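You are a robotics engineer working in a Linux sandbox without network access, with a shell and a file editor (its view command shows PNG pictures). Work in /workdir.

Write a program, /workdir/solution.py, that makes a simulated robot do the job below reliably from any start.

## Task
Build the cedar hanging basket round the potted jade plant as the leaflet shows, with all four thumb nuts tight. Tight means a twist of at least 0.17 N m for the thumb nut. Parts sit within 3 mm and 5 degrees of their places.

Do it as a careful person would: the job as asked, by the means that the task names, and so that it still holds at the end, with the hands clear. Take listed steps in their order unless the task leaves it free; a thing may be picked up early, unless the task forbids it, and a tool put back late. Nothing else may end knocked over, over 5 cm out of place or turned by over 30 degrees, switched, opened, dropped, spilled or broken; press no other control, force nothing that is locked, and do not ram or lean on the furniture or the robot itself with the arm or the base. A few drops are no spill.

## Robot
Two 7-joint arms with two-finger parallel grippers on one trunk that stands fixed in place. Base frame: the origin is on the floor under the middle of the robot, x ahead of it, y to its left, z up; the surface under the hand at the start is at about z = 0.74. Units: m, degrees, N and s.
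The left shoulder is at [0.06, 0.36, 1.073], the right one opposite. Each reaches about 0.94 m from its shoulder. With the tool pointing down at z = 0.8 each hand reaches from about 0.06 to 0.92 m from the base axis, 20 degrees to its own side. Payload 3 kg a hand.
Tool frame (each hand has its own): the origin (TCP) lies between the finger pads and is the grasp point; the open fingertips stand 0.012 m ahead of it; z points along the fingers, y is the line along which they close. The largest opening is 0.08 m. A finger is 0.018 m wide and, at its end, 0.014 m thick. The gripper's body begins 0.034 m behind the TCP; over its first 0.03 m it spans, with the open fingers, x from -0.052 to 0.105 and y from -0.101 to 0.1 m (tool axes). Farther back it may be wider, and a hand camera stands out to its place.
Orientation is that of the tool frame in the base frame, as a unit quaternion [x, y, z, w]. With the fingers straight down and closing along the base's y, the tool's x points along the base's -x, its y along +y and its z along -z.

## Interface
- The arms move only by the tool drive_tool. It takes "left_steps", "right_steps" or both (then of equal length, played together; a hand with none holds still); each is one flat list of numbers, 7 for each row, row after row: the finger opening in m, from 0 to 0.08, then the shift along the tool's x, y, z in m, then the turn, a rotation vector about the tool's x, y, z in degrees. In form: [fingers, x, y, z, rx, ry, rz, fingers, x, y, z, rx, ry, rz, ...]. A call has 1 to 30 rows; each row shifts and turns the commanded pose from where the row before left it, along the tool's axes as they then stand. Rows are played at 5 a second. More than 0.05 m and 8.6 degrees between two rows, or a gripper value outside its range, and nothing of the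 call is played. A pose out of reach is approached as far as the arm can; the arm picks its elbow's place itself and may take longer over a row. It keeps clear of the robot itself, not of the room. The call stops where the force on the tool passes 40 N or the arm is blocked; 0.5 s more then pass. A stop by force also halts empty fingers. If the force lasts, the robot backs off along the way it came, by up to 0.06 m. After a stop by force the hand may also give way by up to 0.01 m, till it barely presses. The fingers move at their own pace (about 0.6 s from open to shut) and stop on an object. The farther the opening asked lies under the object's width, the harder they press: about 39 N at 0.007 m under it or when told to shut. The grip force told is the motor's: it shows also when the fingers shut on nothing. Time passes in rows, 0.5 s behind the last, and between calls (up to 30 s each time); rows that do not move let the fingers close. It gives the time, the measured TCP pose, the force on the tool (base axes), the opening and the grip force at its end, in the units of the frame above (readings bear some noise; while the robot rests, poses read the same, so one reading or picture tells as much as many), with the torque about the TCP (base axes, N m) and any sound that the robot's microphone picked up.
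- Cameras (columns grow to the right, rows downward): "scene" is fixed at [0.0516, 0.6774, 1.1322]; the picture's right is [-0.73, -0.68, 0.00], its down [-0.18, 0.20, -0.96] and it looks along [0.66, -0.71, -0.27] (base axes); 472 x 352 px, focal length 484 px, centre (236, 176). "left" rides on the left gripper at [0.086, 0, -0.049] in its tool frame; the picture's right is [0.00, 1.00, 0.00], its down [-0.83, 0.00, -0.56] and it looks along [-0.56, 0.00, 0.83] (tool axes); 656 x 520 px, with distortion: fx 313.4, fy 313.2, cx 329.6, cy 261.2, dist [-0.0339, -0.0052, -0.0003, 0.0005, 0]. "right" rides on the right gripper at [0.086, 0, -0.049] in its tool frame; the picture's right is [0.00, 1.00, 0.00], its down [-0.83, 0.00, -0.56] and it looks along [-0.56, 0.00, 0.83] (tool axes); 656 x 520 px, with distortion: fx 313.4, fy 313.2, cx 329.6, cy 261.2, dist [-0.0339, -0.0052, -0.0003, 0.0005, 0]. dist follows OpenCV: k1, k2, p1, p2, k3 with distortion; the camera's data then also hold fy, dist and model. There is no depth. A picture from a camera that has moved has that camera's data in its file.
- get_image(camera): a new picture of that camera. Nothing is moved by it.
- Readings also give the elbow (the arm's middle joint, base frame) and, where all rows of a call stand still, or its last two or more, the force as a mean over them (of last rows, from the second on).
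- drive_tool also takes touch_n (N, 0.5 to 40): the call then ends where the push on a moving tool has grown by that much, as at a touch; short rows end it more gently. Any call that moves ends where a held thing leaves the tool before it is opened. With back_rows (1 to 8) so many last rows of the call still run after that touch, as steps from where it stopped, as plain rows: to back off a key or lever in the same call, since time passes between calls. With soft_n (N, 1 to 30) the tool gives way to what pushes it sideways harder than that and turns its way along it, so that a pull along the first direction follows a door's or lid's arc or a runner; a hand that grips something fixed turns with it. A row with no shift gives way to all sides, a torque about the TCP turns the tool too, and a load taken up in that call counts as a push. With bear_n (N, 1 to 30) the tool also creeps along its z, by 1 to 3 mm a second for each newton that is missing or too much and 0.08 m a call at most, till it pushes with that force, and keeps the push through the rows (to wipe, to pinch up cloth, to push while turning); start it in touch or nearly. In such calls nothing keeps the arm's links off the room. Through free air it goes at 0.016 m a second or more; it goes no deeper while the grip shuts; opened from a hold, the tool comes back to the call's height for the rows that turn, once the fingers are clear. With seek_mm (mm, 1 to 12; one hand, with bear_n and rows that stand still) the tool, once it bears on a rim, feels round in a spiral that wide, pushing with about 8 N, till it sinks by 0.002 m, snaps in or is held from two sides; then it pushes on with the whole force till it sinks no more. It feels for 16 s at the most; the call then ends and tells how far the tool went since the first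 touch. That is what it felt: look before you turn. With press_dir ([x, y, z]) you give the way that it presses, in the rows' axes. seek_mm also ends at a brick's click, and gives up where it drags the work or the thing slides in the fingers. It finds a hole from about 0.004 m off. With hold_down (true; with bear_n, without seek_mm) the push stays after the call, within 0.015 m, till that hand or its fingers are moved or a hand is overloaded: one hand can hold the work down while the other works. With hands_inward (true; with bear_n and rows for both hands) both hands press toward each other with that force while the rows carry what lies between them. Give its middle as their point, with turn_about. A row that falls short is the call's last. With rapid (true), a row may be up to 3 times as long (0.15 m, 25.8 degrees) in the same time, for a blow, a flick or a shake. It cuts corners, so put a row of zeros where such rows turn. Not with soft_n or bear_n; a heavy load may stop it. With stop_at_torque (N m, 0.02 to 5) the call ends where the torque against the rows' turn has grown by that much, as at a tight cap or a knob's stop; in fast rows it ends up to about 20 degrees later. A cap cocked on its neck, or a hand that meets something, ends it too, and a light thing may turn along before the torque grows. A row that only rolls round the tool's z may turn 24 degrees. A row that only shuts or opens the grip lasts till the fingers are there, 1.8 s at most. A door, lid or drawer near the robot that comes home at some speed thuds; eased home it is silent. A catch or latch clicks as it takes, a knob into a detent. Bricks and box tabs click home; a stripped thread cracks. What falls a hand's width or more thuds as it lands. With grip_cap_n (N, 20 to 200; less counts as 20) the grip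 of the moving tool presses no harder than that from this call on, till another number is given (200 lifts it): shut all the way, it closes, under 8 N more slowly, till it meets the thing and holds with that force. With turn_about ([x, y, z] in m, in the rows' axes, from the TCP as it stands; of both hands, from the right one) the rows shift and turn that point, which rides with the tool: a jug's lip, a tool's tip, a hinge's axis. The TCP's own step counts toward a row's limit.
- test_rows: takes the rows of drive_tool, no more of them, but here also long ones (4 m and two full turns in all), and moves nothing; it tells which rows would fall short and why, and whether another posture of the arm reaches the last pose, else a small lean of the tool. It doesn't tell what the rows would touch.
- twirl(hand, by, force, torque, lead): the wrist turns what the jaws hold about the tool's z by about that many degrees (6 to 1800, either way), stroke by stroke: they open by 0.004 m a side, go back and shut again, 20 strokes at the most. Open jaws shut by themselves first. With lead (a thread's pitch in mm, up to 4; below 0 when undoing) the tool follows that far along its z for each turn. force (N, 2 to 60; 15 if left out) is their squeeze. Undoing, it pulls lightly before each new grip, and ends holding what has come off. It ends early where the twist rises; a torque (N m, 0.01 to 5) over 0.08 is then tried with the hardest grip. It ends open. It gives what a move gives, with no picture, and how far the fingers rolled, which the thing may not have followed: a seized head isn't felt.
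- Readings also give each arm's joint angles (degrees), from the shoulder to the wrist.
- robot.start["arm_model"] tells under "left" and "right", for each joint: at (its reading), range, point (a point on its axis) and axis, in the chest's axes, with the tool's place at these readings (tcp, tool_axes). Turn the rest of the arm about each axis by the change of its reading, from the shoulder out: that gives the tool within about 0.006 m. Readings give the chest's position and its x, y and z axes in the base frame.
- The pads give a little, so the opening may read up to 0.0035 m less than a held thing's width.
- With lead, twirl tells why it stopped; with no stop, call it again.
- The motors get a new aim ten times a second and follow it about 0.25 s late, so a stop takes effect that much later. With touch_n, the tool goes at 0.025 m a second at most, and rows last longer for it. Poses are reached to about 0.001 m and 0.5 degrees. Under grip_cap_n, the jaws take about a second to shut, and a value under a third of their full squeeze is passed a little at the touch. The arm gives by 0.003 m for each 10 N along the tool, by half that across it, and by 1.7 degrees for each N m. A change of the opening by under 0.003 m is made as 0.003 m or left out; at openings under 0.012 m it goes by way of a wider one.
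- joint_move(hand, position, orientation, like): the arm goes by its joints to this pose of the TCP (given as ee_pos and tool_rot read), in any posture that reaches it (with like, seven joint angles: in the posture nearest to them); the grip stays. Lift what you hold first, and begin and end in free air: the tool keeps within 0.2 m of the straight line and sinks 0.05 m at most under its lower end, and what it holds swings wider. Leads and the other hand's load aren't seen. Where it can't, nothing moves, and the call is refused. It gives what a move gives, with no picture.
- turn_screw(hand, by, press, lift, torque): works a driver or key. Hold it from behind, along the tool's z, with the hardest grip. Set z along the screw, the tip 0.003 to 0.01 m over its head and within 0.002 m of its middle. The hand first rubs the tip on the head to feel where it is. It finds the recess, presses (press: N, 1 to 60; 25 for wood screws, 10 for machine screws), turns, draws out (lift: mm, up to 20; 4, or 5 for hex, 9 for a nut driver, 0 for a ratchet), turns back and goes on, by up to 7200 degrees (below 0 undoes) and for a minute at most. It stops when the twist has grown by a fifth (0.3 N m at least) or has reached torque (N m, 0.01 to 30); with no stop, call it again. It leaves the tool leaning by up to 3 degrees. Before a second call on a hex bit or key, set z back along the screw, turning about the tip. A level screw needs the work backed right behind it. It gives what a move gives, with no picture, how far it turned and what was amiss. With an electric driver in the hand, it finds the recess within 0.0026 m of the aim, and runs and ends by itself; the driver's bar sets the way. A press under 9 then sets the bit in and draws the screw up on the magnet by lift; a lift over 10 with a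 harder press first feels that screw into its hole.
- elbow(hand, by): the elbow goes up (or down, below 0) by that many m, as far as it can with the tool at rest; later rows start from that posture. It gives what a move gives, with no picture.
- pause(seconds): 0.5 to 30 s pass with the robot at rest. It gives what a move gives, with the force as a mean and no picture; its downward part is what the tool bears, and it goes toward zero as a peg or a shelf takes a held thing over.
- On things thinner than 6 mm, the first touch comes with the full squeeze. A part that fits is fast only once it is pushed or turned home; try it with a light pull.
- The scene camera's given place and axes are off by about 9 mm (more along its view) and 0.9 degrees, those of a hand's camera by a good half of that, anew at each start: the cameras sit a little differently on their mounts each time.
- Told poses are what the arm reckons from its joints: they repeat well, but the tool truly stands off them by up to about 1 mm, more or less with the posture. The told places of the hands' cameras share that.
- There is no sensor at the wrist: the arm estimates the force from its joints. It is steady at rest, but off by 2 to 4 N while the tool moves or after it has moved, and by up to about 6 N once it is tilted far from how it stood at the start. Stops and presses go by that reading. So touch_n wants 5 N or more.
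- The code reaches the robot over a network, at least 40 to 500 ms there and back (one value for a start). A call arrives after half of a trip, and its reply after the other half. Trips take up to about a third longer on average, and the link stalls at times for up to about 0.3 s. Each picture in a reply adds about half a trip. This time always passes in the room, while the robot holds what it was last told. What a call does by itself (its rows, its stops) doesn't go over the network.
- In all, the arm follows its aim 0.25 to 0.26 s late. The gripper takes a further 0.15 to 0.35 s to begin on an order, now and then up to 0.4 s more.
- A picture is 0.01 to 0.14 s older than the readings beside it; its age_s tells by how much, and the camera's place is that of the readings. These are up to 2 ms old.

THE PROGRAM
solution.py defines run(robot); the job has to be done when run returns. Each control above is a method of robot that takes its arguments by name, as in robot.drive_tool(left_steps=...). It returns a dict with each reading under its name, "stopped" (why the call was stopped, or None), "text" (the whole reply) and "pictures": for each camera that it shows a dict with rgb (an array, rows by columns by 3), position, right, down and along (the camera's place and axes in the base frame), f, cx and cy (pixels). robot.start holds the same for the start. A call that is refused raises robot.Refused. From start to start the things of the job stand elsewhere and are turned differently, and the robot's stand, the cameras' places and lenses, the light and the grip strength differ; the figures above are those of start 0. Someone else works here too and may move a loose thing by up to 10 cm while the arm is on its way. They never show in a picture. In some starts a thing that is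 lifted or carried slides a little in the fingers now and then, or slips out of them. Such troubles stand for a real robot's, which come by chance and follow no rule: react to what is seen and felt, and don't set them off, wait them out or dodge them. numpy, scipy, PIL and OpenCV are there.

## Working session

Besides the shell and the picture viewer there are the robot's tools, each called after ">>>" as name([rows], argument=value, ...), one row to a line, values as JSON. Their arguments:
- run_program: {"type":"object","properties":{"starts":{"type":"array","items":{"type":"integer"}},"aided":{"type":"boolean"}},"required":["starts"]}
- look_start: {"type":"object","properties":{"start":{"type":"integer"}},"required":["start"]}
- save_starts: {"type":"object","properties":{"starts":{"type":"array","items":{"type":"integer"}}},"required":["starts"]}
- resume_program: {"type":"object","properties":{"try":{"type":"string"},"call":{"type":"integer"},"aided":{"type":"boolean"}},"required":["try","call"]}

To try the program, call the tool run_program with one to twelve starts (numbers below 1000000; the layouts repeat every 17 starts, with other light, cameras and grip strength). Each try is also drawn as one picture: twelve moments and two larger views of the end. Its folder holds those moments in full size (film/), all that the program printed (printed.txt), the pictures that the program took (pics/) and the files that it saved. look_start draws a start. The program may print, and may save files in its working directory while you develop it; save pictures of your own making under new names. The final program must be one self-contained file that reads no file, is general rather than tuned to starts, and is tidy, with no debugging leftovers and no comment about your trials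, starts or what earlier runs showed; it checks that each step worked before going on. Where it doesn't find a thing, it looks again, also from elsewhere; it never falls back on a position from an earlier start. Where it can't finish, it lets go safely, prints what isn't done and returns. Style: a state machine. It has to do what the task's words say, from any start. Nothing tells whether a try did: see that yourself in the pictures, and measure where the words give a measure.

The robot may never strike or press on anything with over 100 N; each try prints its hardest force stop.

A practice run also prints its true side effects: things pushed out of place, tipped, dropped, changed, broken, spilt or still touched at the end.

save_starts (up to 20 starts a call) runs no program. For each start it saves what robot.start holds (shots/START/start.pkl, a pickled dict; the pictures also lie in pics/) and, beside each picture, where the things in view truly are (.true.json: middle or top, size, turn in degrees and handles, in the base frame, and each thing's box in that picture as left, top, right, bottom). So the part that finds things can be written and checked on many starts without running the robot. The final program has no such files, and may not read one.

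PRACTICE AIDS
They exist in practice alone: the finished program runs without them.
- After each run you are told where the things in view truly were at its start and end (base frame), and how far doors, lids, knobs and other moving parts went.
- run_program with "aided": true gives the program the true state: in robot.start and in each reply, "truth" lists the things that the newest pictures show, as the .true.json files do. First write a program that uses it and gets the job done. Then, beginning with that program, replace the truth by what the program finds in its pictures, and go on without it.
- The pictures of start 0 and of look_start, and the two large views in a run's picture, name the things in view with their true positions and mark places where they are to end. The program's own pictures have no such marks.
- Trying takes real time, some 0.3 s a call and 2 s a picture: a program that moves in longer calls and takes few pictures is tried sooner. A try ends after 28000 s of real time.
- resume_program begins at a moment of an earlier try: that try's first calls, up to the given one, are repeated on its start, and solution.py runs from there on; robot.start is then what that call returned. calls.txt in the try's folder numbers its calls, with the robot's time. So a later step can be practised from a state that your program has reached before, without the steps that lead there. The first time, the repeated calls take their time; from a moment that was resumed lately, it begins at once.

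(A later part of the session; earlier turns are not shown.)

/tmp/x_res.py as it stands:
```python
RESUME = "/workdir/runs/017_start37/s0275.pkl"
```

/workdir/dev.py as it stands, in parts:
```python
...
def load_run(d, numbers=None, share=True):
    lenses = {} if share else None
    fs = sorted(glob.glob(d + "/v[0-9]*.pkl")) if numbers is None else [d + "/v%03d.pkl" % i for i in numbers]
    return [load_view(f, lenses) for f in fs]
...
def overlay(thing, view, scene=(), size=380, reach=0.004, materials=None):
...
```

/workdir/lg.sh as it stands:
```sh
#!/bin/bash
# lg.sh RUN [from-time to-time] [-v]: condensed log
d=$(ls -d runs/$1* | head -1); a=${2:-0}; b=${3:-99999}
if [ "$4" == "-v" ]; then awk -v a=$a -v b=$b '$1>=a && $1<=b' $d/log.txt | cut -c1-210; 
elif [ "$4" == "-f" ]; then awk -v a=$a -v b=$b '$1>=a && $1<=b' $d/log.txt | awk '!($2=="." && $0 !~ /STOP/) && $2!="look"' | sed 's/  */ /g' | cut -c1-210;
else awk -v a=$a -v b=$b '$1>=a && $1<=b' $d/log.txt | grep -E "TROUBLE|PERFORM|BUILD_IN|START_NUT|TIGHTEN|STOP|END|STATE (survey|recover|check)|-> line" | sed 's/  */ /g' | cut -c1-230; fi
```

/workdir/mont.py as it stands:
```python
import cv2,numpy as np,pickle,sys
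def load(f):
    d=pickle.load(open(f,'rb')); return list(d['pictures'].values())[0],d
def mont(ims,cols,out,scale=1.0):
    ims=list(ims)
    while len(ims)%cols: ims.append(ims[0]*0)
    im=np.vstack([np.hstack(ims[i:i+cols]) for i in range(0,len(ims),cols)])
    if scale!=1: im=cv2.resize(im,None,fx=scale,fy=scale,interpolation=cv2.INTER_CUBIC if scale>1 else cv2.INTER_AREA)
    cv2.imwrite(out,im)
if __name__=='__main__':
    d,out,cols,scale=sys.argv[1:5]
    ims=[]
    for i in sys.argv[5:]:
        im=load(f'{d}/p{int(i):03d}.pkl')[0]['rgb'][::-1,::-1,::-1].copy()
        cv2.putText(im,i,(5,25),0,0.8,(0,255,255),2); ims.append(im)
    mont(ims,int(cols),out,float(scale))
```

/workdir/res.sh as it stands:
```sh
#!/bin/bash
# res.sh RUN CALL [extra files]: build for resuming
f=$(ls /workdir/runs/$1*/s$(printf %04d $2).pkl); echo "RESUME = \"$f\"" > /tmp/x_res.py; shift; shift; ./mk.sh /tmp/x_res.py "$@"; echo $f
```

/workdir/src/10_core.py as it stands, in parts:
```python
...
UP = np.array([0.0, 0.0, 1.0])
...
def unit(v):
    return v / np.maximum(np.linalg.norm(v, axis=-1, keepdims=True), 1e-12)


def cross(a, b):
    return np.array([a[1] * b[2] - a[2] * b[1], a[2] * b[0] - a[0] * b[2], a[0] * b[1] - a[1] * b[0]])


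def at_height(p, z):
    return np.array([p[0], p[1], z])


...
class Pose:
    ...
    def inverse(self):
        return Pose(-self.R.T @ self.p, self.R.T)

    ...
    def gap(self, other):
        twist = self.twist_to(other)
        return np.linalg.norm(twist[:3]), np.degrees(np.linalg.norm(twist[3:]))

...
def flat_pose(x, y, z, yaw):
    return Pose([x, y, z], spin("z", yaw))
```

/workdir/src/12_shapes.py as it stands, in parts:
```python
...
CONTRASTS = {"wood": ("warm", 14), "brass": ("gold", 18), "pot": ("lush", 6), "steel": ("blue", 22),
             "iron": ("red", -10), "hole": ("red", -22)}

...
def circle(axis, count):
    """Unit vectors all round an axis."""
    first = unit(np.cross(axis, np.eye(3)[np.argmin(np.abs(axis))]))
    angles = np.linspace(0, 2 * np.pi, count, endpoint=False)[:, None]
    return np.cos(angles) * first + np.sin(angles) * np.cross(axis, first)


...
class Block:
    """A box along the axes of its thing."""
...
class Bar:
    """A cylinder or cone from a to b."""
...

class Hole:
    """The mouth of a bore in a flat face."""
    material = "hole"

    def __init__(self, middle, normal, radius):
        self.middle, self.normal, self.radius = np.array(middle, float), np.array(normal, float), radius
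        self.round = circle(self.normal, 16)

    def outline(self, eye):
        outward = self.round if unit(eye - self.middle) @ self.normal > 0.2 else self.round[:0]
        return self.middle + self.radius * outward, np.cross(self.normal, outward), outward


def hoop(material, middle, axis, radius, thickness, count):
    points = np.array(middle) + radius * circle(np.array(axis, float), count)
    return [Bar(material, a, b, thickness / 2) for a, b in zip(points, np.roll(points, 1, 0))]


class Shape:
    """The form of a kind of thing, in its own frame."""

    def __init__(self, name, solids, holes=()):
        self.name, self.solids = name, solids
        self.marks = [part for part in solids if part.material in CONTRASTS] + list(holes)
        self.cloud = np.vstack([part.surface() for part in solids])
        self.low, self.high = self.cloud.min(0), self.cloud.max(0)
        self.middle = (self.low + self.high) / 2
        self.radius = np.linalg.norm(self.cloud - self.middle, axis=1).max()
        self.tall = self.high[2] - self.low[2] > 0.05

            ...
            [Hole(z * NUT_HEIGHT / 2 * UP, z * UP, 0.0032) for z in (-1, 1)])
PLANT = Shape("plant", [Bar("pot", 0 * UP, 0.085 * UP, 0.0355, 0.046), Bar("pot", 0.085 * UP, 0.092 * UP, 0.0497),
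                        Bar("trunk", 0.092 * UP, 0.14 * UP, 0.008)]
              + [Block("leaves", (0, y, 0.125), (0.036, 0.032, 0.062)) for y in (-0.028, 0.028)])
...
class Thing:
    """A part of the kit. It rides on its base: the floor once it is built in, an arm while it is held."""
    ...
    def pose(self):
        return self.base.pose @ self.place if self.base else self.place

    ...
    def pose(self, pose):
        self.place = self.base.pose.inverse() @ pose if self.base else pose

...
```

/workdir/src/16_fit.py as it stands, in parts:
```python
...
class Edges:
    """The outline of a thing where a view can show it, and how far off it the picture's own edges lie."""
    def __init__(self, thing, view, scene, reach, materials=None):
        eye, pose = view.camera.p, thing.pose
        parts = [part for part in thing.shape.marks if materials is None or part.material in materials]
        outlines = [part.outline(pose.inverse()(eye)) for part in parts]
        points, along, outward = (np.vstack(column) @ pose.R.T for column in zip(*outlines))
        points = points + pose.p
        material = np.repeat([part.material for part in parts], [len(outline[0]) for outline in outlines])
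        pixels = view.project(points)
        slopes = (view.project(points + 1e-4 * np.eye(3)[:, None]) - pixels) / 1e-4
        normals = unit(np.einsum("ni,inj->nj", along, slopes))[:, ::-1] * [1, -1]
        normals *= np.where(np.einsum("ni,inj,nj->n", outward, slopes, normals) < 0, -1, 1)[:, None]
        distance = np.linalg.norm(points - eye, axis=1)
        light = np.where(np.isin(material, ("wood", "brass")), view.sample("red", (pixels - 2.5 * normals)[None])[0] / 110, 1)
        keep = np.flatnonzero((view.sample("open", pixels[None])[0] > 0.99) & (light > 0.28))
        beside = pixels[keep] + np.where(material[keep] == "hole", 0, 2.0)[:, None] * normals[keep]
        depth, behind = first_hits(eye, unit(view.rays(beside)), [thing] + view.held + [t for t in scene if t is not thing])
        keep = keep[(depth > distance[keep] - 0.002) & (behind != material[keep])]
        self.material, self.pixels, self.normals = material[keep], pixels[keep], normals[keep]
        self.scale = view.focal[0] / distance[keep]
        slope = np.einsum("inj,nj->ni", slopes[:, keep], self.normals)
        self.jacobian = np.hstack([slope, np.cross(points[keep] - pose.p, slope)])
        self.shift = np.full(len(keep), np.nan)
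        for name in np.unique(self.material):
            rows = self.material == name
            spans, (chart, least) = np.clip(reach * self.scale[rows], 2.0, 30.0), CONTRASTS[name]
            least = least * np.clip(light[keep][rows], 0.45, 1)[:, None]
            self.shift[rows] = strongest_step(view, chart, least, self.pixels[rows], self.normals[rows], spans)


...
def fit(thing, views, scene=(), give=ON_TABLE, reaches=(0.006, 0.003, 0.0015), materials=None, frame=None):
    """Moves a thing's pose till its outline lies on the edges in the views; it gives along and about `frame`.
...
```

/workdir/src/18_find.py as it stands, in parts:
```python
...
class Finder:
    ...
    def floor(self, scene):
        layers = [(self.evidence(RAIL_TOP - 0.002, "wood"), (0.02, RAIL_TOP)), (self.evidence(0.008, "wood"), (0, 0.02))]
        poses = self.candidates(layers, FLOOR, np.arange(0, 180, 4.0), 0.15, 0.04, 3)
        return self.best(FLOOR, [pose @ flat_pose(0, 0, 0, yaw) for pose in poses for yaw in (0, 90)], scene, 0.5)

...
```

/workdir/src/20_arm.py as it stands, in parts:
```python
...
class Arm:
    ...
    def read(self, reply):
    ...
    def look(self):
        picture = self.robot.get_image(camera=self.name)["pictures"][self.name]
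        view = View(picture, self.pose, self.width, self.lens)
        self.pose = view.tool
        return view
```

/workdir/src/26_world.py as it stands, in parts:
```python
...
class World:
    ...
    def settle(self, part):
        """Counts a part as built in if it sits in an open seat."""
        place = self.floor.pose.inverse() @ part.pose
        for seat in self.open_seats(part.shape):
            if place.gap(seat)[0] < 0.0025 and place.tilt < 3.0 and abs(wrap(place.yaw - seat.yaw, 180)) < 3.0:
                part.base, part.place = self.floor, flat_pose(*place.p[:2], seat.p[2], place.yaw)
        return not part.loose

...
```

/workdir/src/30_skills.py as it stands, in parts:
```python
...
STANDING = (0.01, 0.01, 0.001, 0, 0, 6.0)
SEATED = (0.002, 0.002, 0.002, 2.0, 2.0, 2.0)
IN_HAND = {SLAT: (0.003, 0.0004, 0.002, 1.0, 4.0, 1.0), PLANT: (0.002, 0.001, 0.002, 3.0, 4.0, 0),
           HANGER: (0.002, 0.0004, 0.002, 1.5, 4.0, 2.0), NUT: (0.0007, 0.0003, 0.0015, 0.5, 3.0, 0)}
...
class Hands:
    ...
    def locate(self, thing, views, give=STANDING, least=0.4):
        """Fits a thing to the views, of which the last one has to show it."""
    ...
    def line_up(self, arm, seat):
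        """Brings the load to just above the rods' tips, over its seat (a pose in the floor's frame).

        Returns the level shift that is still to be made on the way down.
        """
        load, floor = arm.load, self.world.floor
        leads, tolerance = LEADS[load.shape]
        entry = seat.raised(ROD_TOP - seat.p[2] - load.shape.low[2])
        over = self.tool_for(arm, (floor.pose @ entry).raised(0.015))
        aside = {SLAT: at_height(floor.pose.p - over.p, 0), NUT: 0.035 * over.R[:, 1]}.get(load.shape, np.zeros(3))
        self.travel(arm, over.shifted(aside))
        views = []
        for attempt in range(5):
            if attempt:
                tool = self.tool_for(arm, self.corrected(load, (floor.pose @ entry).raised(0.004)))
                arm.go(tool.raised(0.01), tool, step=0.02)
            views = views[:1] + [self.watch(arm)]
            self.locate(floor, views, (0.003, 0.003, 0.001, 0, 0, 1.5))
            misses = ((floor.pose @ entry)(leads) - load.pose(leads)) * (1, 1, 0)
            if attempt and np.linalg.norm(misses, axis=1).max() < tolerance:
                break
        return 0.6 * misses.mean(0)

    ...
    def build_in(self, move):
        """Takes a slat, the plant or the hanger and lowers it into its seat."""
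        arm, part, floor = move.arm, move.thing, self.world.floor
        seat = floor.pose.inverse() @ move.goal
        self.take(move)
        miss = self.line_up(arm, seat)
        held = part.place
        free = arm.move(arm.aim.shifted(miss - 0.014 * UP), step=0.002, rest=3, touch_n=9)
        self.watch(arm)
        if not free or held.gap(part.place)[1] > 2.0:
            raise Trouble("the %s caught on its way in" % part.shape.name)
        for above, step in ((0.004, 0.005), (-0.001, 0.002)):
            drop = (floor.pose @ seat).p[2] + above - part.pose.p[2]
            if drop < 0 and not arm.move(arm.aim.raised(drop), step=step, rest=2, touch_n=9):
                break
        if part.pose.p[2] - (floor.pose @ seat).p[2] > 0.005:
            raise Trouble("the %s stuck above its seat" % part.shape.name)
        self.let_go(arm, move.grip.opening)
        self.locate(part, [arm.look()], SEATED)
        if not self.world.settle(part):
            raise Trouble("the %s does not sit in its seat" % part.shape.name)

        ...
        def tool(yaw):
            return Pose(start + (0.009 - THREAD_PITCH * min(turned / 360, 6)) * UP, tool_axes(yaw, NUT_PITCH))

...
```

```bash
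cd /workdir; ./lg.sh 019 0 436 -v | cut -c1-170; ./lg.sh 019 536 575 -v | grep -v look | sed 's/  */ /g; s/q \[.*el//' | cut -c1-170; python3 dev.py 019 2 0.8 2 3 
```

```text
    0.0     . 0 l [0.4987 0.1288 1.0337] yaw 0.1 tilt 0.0 F [0. 0. 0.] Tz 0.00 w 0.08 q [ 22  -6   5 132   1  55  27] el -0.00   
    0.0     . 0 r [ 0.5598 -0.2501  1.0865] yaw 0.0 tilt 0.1 F [0. 0. 0.] Tz 0.00 w 0.08 q [  6  -7   6 124   1  63  12] el 0.00   
    0.0 STATE slats call 275
    0.0 PERFORM left RAKE slat [0.8345 0.1269 0.7507] yaw 91 -> [0.7845 0.1264 0.7507] yaw 91 open 0.060
  424.4     . 276 l [0.8487 0.1275 0.8462] yaw -179.3 tilt 45.1 F [-2.4  0.2  0.1] Tz -0.03 w 0.0603 q [  23   57  -14   79  -52    4 -108] el 0.00   
  425.7     . 277 l [0.8498 0.1263 0.8312] yaw -179.2 tilt 44.9 F [-0.4  0.6 -1.3] Tz -0.11 w 0.0603 q [  23   59  -14   77  -52    4 -108] el 0.00   
  425.7   look 1 left
  425.7       fit slat [1] 0.95/20 by [-0.1  0.3 -1.2] [0. 0. 0.] ERR [-0.6  0.2 -0.4] yaw -0.5 tilt 0.0/0
  425.7       fit slat [1] 0.95/20 by [-0.   0.  -0.2] [ 0.   0.  -0.1] ERR [-0.6  0.2 -0.6] yaw -0.5 tilt 0.0/0
  430.0     . 279 l [0.85   0.1279 0.7705] yaw -179.2 tilt 44.9 F [-1.4  1.1 -1.6] Tz -0.08 w 0.0603 q [  25   68  -18   71  -52    1 -103] el -0.00   
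  430.0   look 2 left
  430.0       fit slat [2] 0.81/31 by [0.3 0.3 0.1] [0. 0. 0.] ERR [-0.4  0.5 -0.5] yaw -0.5 tilt 0.0/0
  430.0       fit slat [1, 2] 0.88/49 by [-0.1 -0.1 -0.1] [0. 0. 0.] ERR [-0.5  0.4 -0.5] yaw -0.5 tilt 0.0/0
  433.1     . 281 l [0.7999 0.1283 0.7711] yaw -179.4 tilt 45.0 F [-1.3  1.4 -0.3] Tz -0.23 w 0.0603 q [ 39  65 -35  84 -55  -9 -88] el -0.05   
  434.4     . 282 l [0.804  0.1272 0.7705] yaw -179.2 tilt 44.9 F [-2.1  2.3 -1.7] Tz -0.24 w 0.0603 q [ 38  65 -34  83 -55  -8 -89] el -0.05   
  436.0     . 283 l [0.8036 0.1271 0.8307] yaw -179.2 tilt 44.9 F [-2.   1.3 -0.1] Tz -0.24 w 0.0603 q [ 34  55 -27  89 -58  -4 -94] el -0.03   
  436.0   look 3 left
  436.0       fit slat [3] 0.00/33 by [0. 0. 0.] [0. 0. 0.] ERR [ 15.5 -11.   -0.5] yaw 24.5 tilt 0.0/0
  436.0 TROUBLE the slat is not where it should be | slats:1840 build:1836 perform:1611 rake:1638 locate:1530
  436.0 STATE recover call 284
 536.0 . 342 l [ 0.433 -0.0341 0.8876] yaw -122.6 tilt 15.0 F [-1. 1.3 -1.2] Tz -0.08 w 0.0322  0.01 
 536.0 fit slat [27] 0.95/64 by [ 0. -0.6 0.3] [ 0.2 -0.5 0.3] ERR [-0.7 -0.6 0.2] yaw -0.4 tilt 0.8/0
 536.0 fit slat [27] 0.94/64 by [ 0. -0. 0.] [-0.1 -0.3 -0. ] ERR [-0.7 -0.7 0.2] yaw -0.4 tilt 1.1/0
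 536.0 STATE slats call 343
 536.0 STATE plant call 343
 536.0 BUILD_IN right BUILD plant [ 0.4855 -0.3378 0.7407] yaw -17 -> [ 0.4985 -0.0804 0.7517] yaw 57 open 0.040
 540.5 . 344 l [0.3564 0.4597 1.1503] yaw 0.5 tilt 0.3 F [-1.8 2.3 -0.1] Tz 0.03 w 0.0322  0.10 
 541.5 . 345 l [0.3569 0.459 1.1503] yaw 0.5 tilt 0.3 F [-2.6 1.4 0.6] Tz -0.09 w 0.0322  0.07 
 544.7 . 346 r [ 0.4862 -0.3373 0.9311] yaw 72.8 tilt 0.3 F [-1.9 0.9 -0.7] Tz -0.04 w 0.04  0.00 
 544.7 fit plant [28] 0.79/62 by [ 0.3 -0. 0.1] [0. 0. 0.] ERR [0.8 0.1 0.8] yaw -9.4 tilt 0.0/0
 544.7 fit plant [28] 0.79/62 by [-0. -0. 0.] [0. 0. 0.] ERR [0.8 0.1 0.9] yaw -9.4 tilt 0.0/0
 549.0 . 348 r [ 0.4856 -0.338 0.8697] yaw 72.8 tilt 0.3 F [-1.6 1.4 -0.4] Tz 0.11 w 0.04  -0.00 
 549.0 fit plant [29] 0.60/62 by [-0.6 -0.3 0. ] [0. 0. 0.] ERR [ 0.1 -0.2 0.9] yaw -9.4 tilt 0.0/0
 549.0 fit plant [28, 29] 0.66/123 by [ 0.3 0.2 -0.1] [ 0. 0. -0.] ERR [ 0.4 -0. 0.8] yaw -9.4 tilt 0.0/0
 550.5 . 350 r [ 0.4857 -0.3379 0.8702] yaw 72.4 tilt 0.2 F [-0.3 0.6 -0.2] Tz 0.02 w 0.0165  -0.00 
 552.6 . 351 r [ 0.4856 -0.3386 0.8894] yaw 72.5 tilt 0.0 F [-1.6 1.4 -5.2] Tz -0.15 w 0.0165  0.00 
 552.6 LINE_UP 
 556.6 . 352 r [ 0.4982 -0.0798 0.9951] yaw 147.3 tilt 0.3 F [-0.9 0.1 -4.2] Tz -0.03 w 0.0165  -0.00 
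 558.0 . 353 r [ 0.499 -0.0809 0.9902] yaw 147.8 tilt 0.3 F [-1.6 1.5 -4.2] Tz -0.07 w 0.0165  -0.00 
 558.0 fit plant held 0.66/65 by [ 3.2 0.5 -0. ] [ 0.3 -1.8 -0. ] ERR [ 1.5 -0.6 1.2] yaw -1.1 tilt 1.8/2
 558.0 fit floor [30] 0.77/193 by [1. 0.1 0.6] [ 0. 0. -0.] ERR [ 0.5 -0.3 0.8] yaw -0.6 tilt 0.0/0
 558.0 fit floor [30] 0.77/193 by [ 0. -0. 0.1] [0. 0. 0.] ERR [ 0.5 -0.4 0.9] yaw -0.6 tilt 0.0/0
 559.9 . 355 r [ 0.5004 -0.0802 0.9803] yaw 147.3 tilt 1.7 F [-1.8 1.1 -4.5] Tz -0.01 w 0.0165  -0.00 
 559.9 fit plant held 0.66/65 by [ 0.2 0.3 -0. ] [ 0.2 -0.2 -0. ] ERR [ 1.6 -0.3 1.3] yaw -0.6 tilt 0.4/2
 559.9 fit floor [31] 0.77/190 by [ 0. -0.2 0.3] [ 0. 0. -0.] ERR [ 0.5 -0.5 1.2] yaw -0.6 tilt 0.0/0
 559.9 fit floor [30, 31] 0.77/383 by [-0. 0. -0.] [0. 0. 0.] ERR [ 0.5 -0.5 1.2] yaw -0.6 tilt 0.0/0
 559.9 -> line_up [-0.36 -0.12 0. ]
 562.9 . 357 r [ 0.4996 -0.0805 0.9661] yaw 147.3 tilt 1.7 F [ 0.1 1.7 -2.8] Tz 0.08 w 0.0165  -0.01 
 562.9 fit plant held 0.68/65 by [-1.9 1.1 0.1] [ 0.7 1.2 -0. ] ERR [ 0.5 -0.5 1.1] yaw -0.6 tilt 1.0/2
 567.4 . 359 r [ 0.5004 -0.0812 0.8868] yaw 147.3 tilt 1.5 F [-0.6 0.8 -1.6] Tz 0.01 w 0.0165  -0.02 
 569.1 . 360 r [ 0.4998 -0.081 0.8825] yaw 147.3 tilt 1.7 F [ 0. -0.2 1.3] Tz -0.04 w 0.0165  -0.02 
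 571.5 . 361 r [ 0.4997 -0.0807 0.9008] yaw 147.3 tilt 2.0 F [-0.7 1.1 -1.8] Tz -0.05 w 0.0403  -0.01 
 573.1 . 362 r [ 0.4995 -0.0804 0.9406] yaw 147.3 tilt 2.2 F [-0.8 0.7 -2.3] Tz 0.00 w 0.0403  -0.01 
 573.1 fit plant [33] 0.69/68 by [ 3.6 -3.9 1.2] [-3.7 -3.3 -0. ] ERR [ 1.7 -0.8 2.6] yaw -0.7 tilt 3.9/0
 573.1 fit plant [33] 0.71/69 by [ 0.2 -0.8 1.1] [-0.4 -0.3 -0. ] ERR [ 1.5 -1.1 3.6] yaw -0.7 tilt 4.4/0
 573.1 TROUBLE the plant does not sit in its seat | plant:1843 build:1836 build_in:1693
 573.1 STATE stop call 363
```

View /workdir/v/m.png

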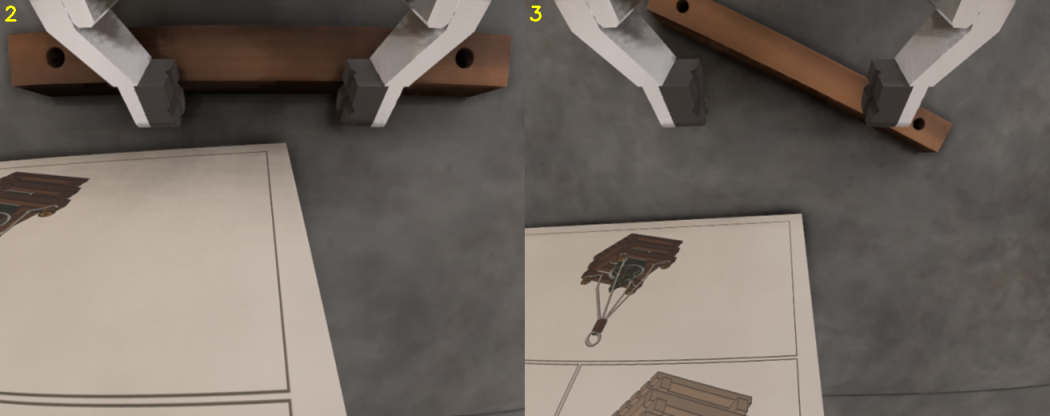

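```bash
cd /workdir; cat > t_pl.py <<'EOF'
from dev import *
ims=[]
for v in load_run("runs/019_start37",[29,30,31,33],False):
    t=[t for t in v.world if t.shape is PLANT][0]; b=t.pose
    r=fit(t,[v],v.world,IN_HAND[PLANT] if v.number in (30,31) else (0.003,0.003,0.001,0,0,0),(0.008,0.004,0.002,0.0015),frame=v.tool if v.number in (30,31) else None)
    print(v.number,r,t.pose.p,t.pose.tilt); ims.append(overlay(t,v,v.world,560,0.002))
mont(ims,2,"v/m.png")
EOF
python3 t_pl.py
```

```text
29 (np.float64(0.6065573770491803), 61) [ 0.4851 -0.3382  0.7409] 0.0
30 (np.float64(0.6615384615384615), 65) [ 0.5018 -0.08    0.8613] 1.755645965085338
31 (np.float64(0.6615384615384615), 65) [ 0.5001 -0.0803  0.8513] 0.3718909070624888
33 (np.float64(0.7246376811594203), 69) [ 0.4943 -0.0782  0.7518] 1.1156104778022151
```

View /workdir/v/m.png

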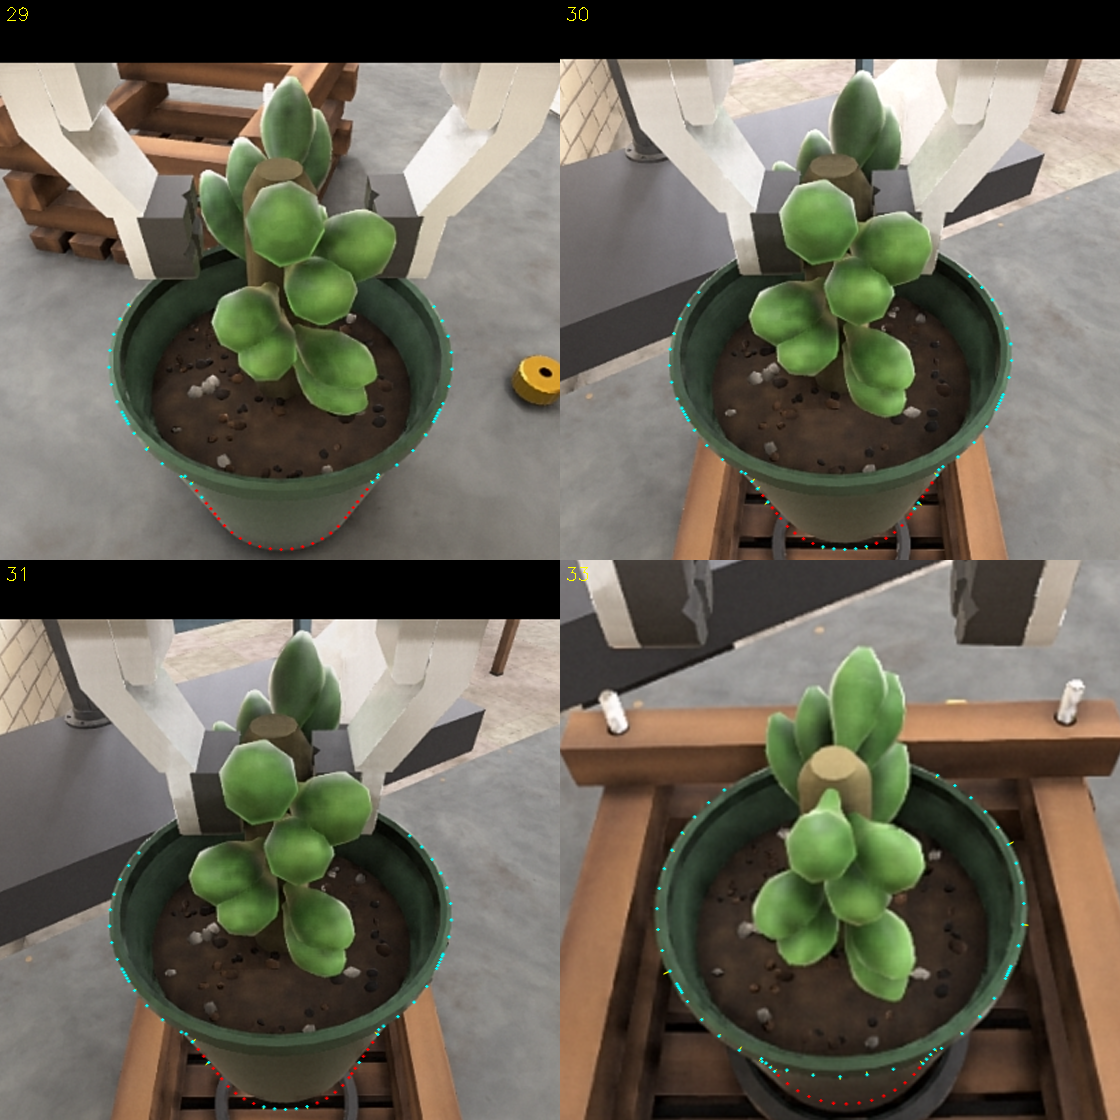

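```bash
cd /workdir; python3 - <<'EOF'
s=open('src/12_shapes.py').read()
old=s[s.index("class Hole:"):s.index("def hoop(")]
s=s.replace(old,'''class Hole:
    """The mouth of a bore in a flat face."""
    material = "hole"

    def __init__(self, middle, normal, radius):
        self.middle, self.normal, self.radius = np.array(middle, float), np.array(normal, float), radius
        self.round = circle(self.normal, 16)

    def shown(self, eye):
        return np.full(len(self.round), unit(eye - self.middle) @ self.normal > 0.2)

    def outline(self, eye):
        outward = self.round[self.shown(eye)]
        return self.middle + self.radius * outward, np.cross(self.normal, outward), outward


class Brim(Hole):
    """The inner edge of the pot's rim; its near part stands out against the soil."""
    material = "soil"

    def __init__(self, middle, radius):
        super().__init__(middle, UP, radius)
        self.round = circle(UP, 72)

    def shown(self, eye):
        return self.round @ unit(at_height(eye, 0)) > 0.85


''')
s=s.replace('''"iron": ("red", -10), "hole": ("red", -22)}''','''"iron": ("red", -10), "hole": ("red", -22), "soil": ("lush", -6)}''')
old=s[s.index('PLANT = Shape("plant"'):s.index('KIT = {')]
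s=s.replace(old,'''PLANT = Shape("plant", [Bar("tub", 0 * UP, 0.085 * UP, 0.0355, 0.046), Bar("pot", 0.085 * UP, 0.092 * UP, 0.0497),
                        Bar("trunk", 0.092 * UP, 0.14 * UP, 0.008)]
              + [Block("leaves", (0, y, 0.125), (0.036, 0.032, 0.062)) for y in (-0.028, 0.028)], [Brim(0.092 * UP, 0.046)])
''')
open('src/12_shapes.py','w').write(s)
s=open('src/16_fit.py').read()
s=s.replace('''np.where(material[keep] == "hole", 0, 2.0)''','''np.where(np.isin(material[keep], ("hole", "soil")), 0, 2.0)''')
open('src/16_fit.py','w').write(s)
EOF
cat > t_pl.py <<'EOF'
from dev import *
def shape(d):
    r,z0,z1,ri=np.array(d)/1000
    return Shape("plant", [Bar("tub", 0 * UP, z0 * UP, 0.0355, 0.046), Bar("pot", z0 * UP, z1 * UP, r), Bar("trunk", 0.092 * UP, 0.14 * UP, 0.008)]
              + [Block("leaves", (0, y, 0.125), (0.036, 0.032, 0.062)) for y in (-0.028, 0.028)], [Brim(z1 * UP, ri)])
S=[]
for ns in ([28,29],[33]):
    V=load_run("runs/019_start37",ns,False); t=[t for t in V[-1].world if t.shape is PLANT][0]; t.pose=flat_pose(*t.pose.p[:2],0.7405+0.012*(ns==[33]),t.pose.yaw); S.append((t,V))
G=(0.005,0.005,0.0001,0,0,0)
def cost(d):
    sh=shape(d); c=[]
    for t,V in S:
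        x=Thing(sh,t.pose); fit(x,V,[],G,(0.004,0.002,0.001))
        s=np.concatenate([Edges(x,v,[],0.002).shift for v in V]); s=s[np.isfinite(s)]; c.append(np.mean(np.log1p((s/0.4)**2)))
    return np.mean(c)
d=np.array([49.7,85,92,46.]); best=cost(d)
for step in (0.8,0.4,0.2,0.1):
  for _ in range(2):
    for i in range(4):
        for sg in (1,-1):
            e=d.copy(); e[i]+=sg*step; c=cost(e)
            if c<best: best,d=c,e; break
  print(d,best)
sh=shape(d); ims=[]
for v in load_run("runs/019_start37",[29,30,31,32,33],False):
    t=[t for t in v.world if t.shape is PLANT][0]; t=Thing(sh,t.pose if v.number!=33 else S[1][0].pose)
    held=v.number in (30,31,32)
    r=fit(t,[v],[],(0.001,0.001,0.002,3,4,0) if held else G,(0.008,0.004,0.002,0.0015),frame=v.tool if held else None)
    T=[x for x in v.truth if "jade" in x["name"]][0]
    print(v.number,"%.2f/%d"%r,t.pose.p,"tilt %.1f"%t.pose.tilt,"mid",t.middle,T["centre"],T["tilt"],"in tool",(v.tool.inverse()@t.pose)(np.array([[0,0,0.],[0,0,0.129]]))[:,:2].ravel()*1000); ims.append(overlay(t,v,[],500,0.002))
mont(ims[1::3],2,"v/m.png")
EOF
python3 t_pl.py
```

```text
[49.7 85.  91.2 46.8] 1.2276046185847636
[49.7 85.4 91.6 46.8] 1.2181661925591558
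[49.7 85.6 91.4 46.6] 1.187288267795981
[49.7 85.7 91.4 46.6] 1.186958614666171
29 0.92/53 [ 0.4851 -0.3383  0.7409] tilt 0.0 mid [ 0.4851 -0.3383  0.8189] [0.485, -0.338, 0.818] 0 in tool [0.2893 1.0966 0.4488 0.4237]
30 1.00/54 [ 0.5    -0.0785  0.8615] tilt 1.5 mid [ 0.4993 -0.0804  0.9395] [0.498, -0.08, 0.938] 2 in tool [-0.0423 -2.4422  0.2652  0.7065]
31 1.00/54 [ 0.4985 -0.0792  0.8516] tilt 1.1 mid [ 0.4995 -0.0802  0.9296] [0.498, -0.08, 0.928] 2 in tool [ 0.4073 -2.5835  0.1282  0.7744]
32 0.98/54 [ 0.4976 -0.0794  0.8375] tilt 1.2 mid [ 0.4986 -0.0806  0.9155] [0.498, -0.08, 0.914] 2 in tool [ 0.2556 -2.6037  0.2046  0.8424]
33 0.92/60 [ 0.4957 -0.0795  0.7525] tilt 0.0 mid [ 0.4957 -0.0795  0.8305] [0.496, -0.079, 0.83] 0 in tool [ 1.3285 -3.4261 -2.0741 -0.2002]
```

View /workdir/v/m.png

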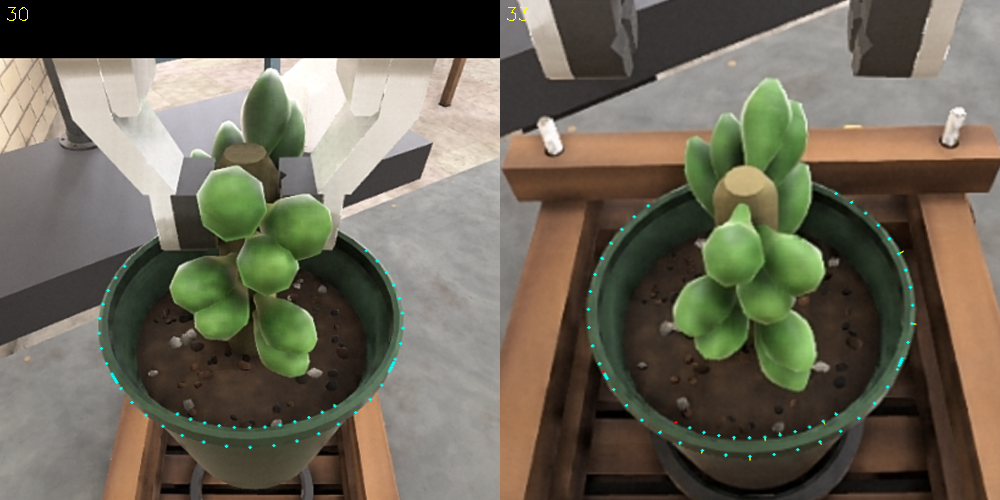

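```bash
cd /workdir; python3 - <<'EOF'
s=open('src/12_shapes.py').read()
s=s.replace('''[Bar("tub", 0 * UP, 0.085 * UP, 0.0355, 0.046), Bar("pot", 0.085 * UP, 0.092 * UP, 0.0497),''','''[Bar("tub", 0 * UP, 0.0857 * UP, 0.0355, 0.046), Bar("pot", 0.0857 * UP, 0.0915 * UP, 0.0497),''').replace("[Brim(0.092 * UP, 0.046)]","[Brim(0.0915 * UP, 0.0466)]")
open('src/12_shapes.py','w').write(s)
s=open('src/30_skills.py').read()
s=s.replace("PLANT: (0.002, 0.001, 0.002, 3.0, 4.0, 0)","PLANT: (0.001, 0.001, 0.002, 3.0, 4.0, 0)")
s=s.replace('''        self.locate(part, [arm.look()], SEATED)
        if not self.world.settle(part):''','''        part.pose = flat_pose(*part.pose.p[:2], (floor.pose @ seat).p[2], part.pose.yaw)
        view = arm.look()
        self.locate(floor, [view], KNOWN)
        self.locate(part, [view], KNOWN if part.shape is PLANT else SEATED)
        if not self.world.settle(part):''')
s=s.replace("self.locate(floor, views, (0.003, 0.003, 0.001, 0, 0, 1.5))","self.locate(floor, views, KNOWN)")
s=s.replace("SEATED = (","KNOWN = (0.003, 0.003, 0.001, 0, 0, 1.5)\nSEATED = (")
open('src/30_skills.py','w').write(s)
s=open('src/26_world.py').read()
s=s.replace("if place.gap(seat)[0] < 0.0025 and","if place.gap(seat)[0] < 0.0022 and")
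open('src/26_world.py','w').write(s)
EOF
python3 t_find.py 014_start4; echo 'MOST_TROUBLES = 2' > src/x_opt.py; ./res.sh 019 343 src/x_opt.py
```

```text
start40 0.7403 floor 1/1 0.7 0.3 | slat 6/6 1.3 0.5 | plant 1/1 0.6 3.8 | hanger 1/1 0.3 0.0 | nut 4/4 0.8 0.0 7s
start41 0.7403 floor 1/1 0.9 0.1 | slat 6/6 0.9 0.5 | plant 1/1 0.5 3.7 | hanger 1/1 1.6 0.5 | nut 4/4 1.5 0.0 6s
start42 0.7403 floor 1/1 0.3 0.3 | slat 6/6 0.9 0.4 | plant 1/1 0.6 7.4 | hanger 1/1 0.3 0.1 | nut 4/4 1.3 0.0 6s
start49 0.7390 floor 1/1 0.7 0.0 | slat 6/6 0.7 0.3 | plant 1/1 0.6 0.6 | hanger 1/1 1.1 0.1 | nut 4/4 1.6 0.0 7s
/workdir/runs/019_start37/s0343.pkl
```

>>> resume_program(try="019_start37", call=343, aided=true)

```text
start 37: the program ran to its end; ended at 578 s after 21 calls; force stops 0; side effects: none; picture: runs/020_start37/film.png
truly, at the start (base frame, m): basket floor middle [0.706, -0.125, 0.793], turned -96.0 degrees; cedar slat middle [0.478, 0.128, 0.75], turned 157.0 degrees; cedar slat middle [0.629, 0.177, 0.75], turned -94.0 degrees; cedar slat middle [0.688, 0.117, 0.75], turned -90.0 degrees; cedar slat middle [0.75, 0.132, 0.75], turned -91.0 degrees; cedar slat middle [0.793, 0.105, 0.75], turned 89.0 degrees; cedar slat middle [0.835, 0.127, 0.75], turned -89.0 degrees; potted jade plant middle [0.485, -0.338, 0.818], turned -8.0 degrees; basket hanger middle [0.776, -0.48, 0.862], turned -179.0 degrees; thumb nut middle [0.524, -0.087, 0.748], turned 22.0 degrees; thumb nut middle [0.791, -0.271, 0.748], turned -96.0 degrees; thumb nut middle [0.829, -0.349, 0.748], turned 143.0 degrees; thumb nut middle [0.522, -0.205, 0.748], turned 18.0 degrees; young elephant ear middle [0.59, 0.461, 0.872], turned 0.0 degrees
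truly, at the end (base frame, m): basket floor middle [0.499, -0.08, 0.793], turned -122.0 degrees; cedar slat middle [0.431, -0.037, 0.782], turned 58.0 degrees; cedar slat middle [0.541, -0.013, 0.802], turned -33.0 degrees; cedar slat middle [0.567, -0.123, 0.782], turned -122.0 degrees; cedar slat middle [0.456, -0.148, 0.802], turned -32.0 degrees; cedar slat middle [0.566, -0.124, 0.822], turned 57.0 degrees; cedar slat middle [0.432, -0.038, 0.822], turned -122.0 degrees; potted jade plant middle [0.497, -0.079, 0.83], turned 59.0 degrees; basket hanger middle [0.776, -0.48, 0.862], turned -179.0 degrees; thumb nut middle [0.39, 0.061, 0.748], turned 21.0 degrees; thumb nut middle [0.791, -0.271, 0.748], turned -96.0 degrees; thumb nut middle [0.829, -0.349, 0.748], turned 143.0 degrees; thumb nut middle [0.629, -0.33, 0.748], turned 18.0 degrees; watering stake middle [0.585, 0.588, 0.808], turned -90.0 degrees; young elephant ear middle [0.59, 0.461, 0.872], turned 0.0 degrees; moss pole middle [0.645, 0.588, 0.857], turned -90.0 degrees
Trouble (set the plant in the ring): the plant does not sit in its seat
```

```bash
cd /workdir; ls runs | tail -1; ./lg.sh 020;  head -3 runs/020*/calls.txt; tail -2 runs/019*/calls.txt
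```

```text
020_start37
 0.0 BUILD_IN right BUILD plant [ 0.4855 -0.3378 0.7407] yaw -17 -> [ 0.4985 -0.0804 0.7517] yaw 57 open 0.040
 559.9 -> line_up [-0.26 0.11 0. ]
 572.5 TROUBLE the plant does not sit in its seat | plant:1862 build:1855 build_in:1712
 577.6 END cpu 1
1 3.2 s drive_tool
2 4.7 s drive_tool
3 6.7 s drive_tool
363 573.1 s get_image
364 578.2 s drive_tool
```

```bash
cd /workdir; ls; ls runs | tail -30; wc -l src/*; cat src/x_opt.py; cat mk.sh res.sh lg.sh
```

```text
__pycache__
ba0.py
ba1.py
ba2.py
ba3.py
cal0.npy
cals.pkl
cals2.pkl
col.py
dev.py
devcam.py
lg.sh
lib0.py
m1.py
m2.py
m3.py
mk.sh
mont.py
montage.py
ov.py
pics
res.sh
runs
shots
solution.py
src
start0
t_cal.py
t_dbg.py
t_dbg2.py
t_dims.py
t_dims2.py
t_dims3.py
t_find.py
t_fl.py
t_hand.py
t_nut.py
t_pl.py
t_plan.py
t_pot.py
t_share.py
t_site.py
t_site2.py
v
006_start17
006_start4
008_start0
009_start0
010_start0
011_start0
012_start0
012_start1
012_start2
012_start3
012_start4
012_start5
012_start6
012_start7
013_start3
014_start35
014_start36
014_start37
014_start38
014_start39
014_start40
014_start41
014_start42
014_start49
015_start37
016_start37
017_start37
018_start37
019_start37
020_start37
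   108 src/10_core.py
   226 src/12_shapes.py
   131 src/15_view.py
   101 src/16_fit.py
   109 src/17_calib.py
   171 src/18_find.py
   153 src/20_arm.py
    79 src/22_room.py
    78 src/24_grips.py
   341 src/26_world.py
   256 src/30_skills.py
   149 src/40_job.py
    28 src/x_arm0.py
    15 src/x_e1.py
    33 src/x_exp.py
   110 src/x_log.py
     1 src/x_opt.py
    10 src/x_util.py
  2099 total
MOST_TROUBLES = 2
#!/bin/bash
# usage: mk.sh [extra files]   dev build with logging
cd /workdir; cat src/[0-9]*.py src/x_log.py "$@" > solution.py; python3 -m py_compile solution.py
#!/bin/bash
# res.sh RUN CALL [extra files]: build for resuming
f=$(ls /workdir/runs/$1*/s$(printf %04d $2).pkl); echo "RESUME = \"$f\"" > /tmp/x_res.py; shift; shift; ./mk.sh /tmp/x_res.py "$@"; echo $f
#!/bin/bash
# lg.sh RUN [from-time to-time] [-v]: condensed log
d=$(ls -d runs/$1* | head -1); a=${2:-0}; b=${3:-99999}
if [ "$4" == "-v" ]; then awk -v a=$a -v b=$b '$1>=a && $1<=b' $d/log.txt | cut -c1-210; 
elif [ "$4" == "-f" ]; then awk -v a=$a -v b=$b '$1>=a && $1<=b' $d/log.txt | awk '!($2=="." && $0 !~ /STOP/) && $2!="look"' | sed 's/  */ /g' | cut -c1-210;
else awk -v a=$a -v b=$b '$1>=a && $1<=b' $d/log.txt | grep -E "TROUBLE|PERFORM|BUILD_IN|START_NUT|TIGHTEN|STOP|END|STATE (survey|recover|check)|-> line" | sed 's/  */ /g' | cut -c1-230; fi
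```

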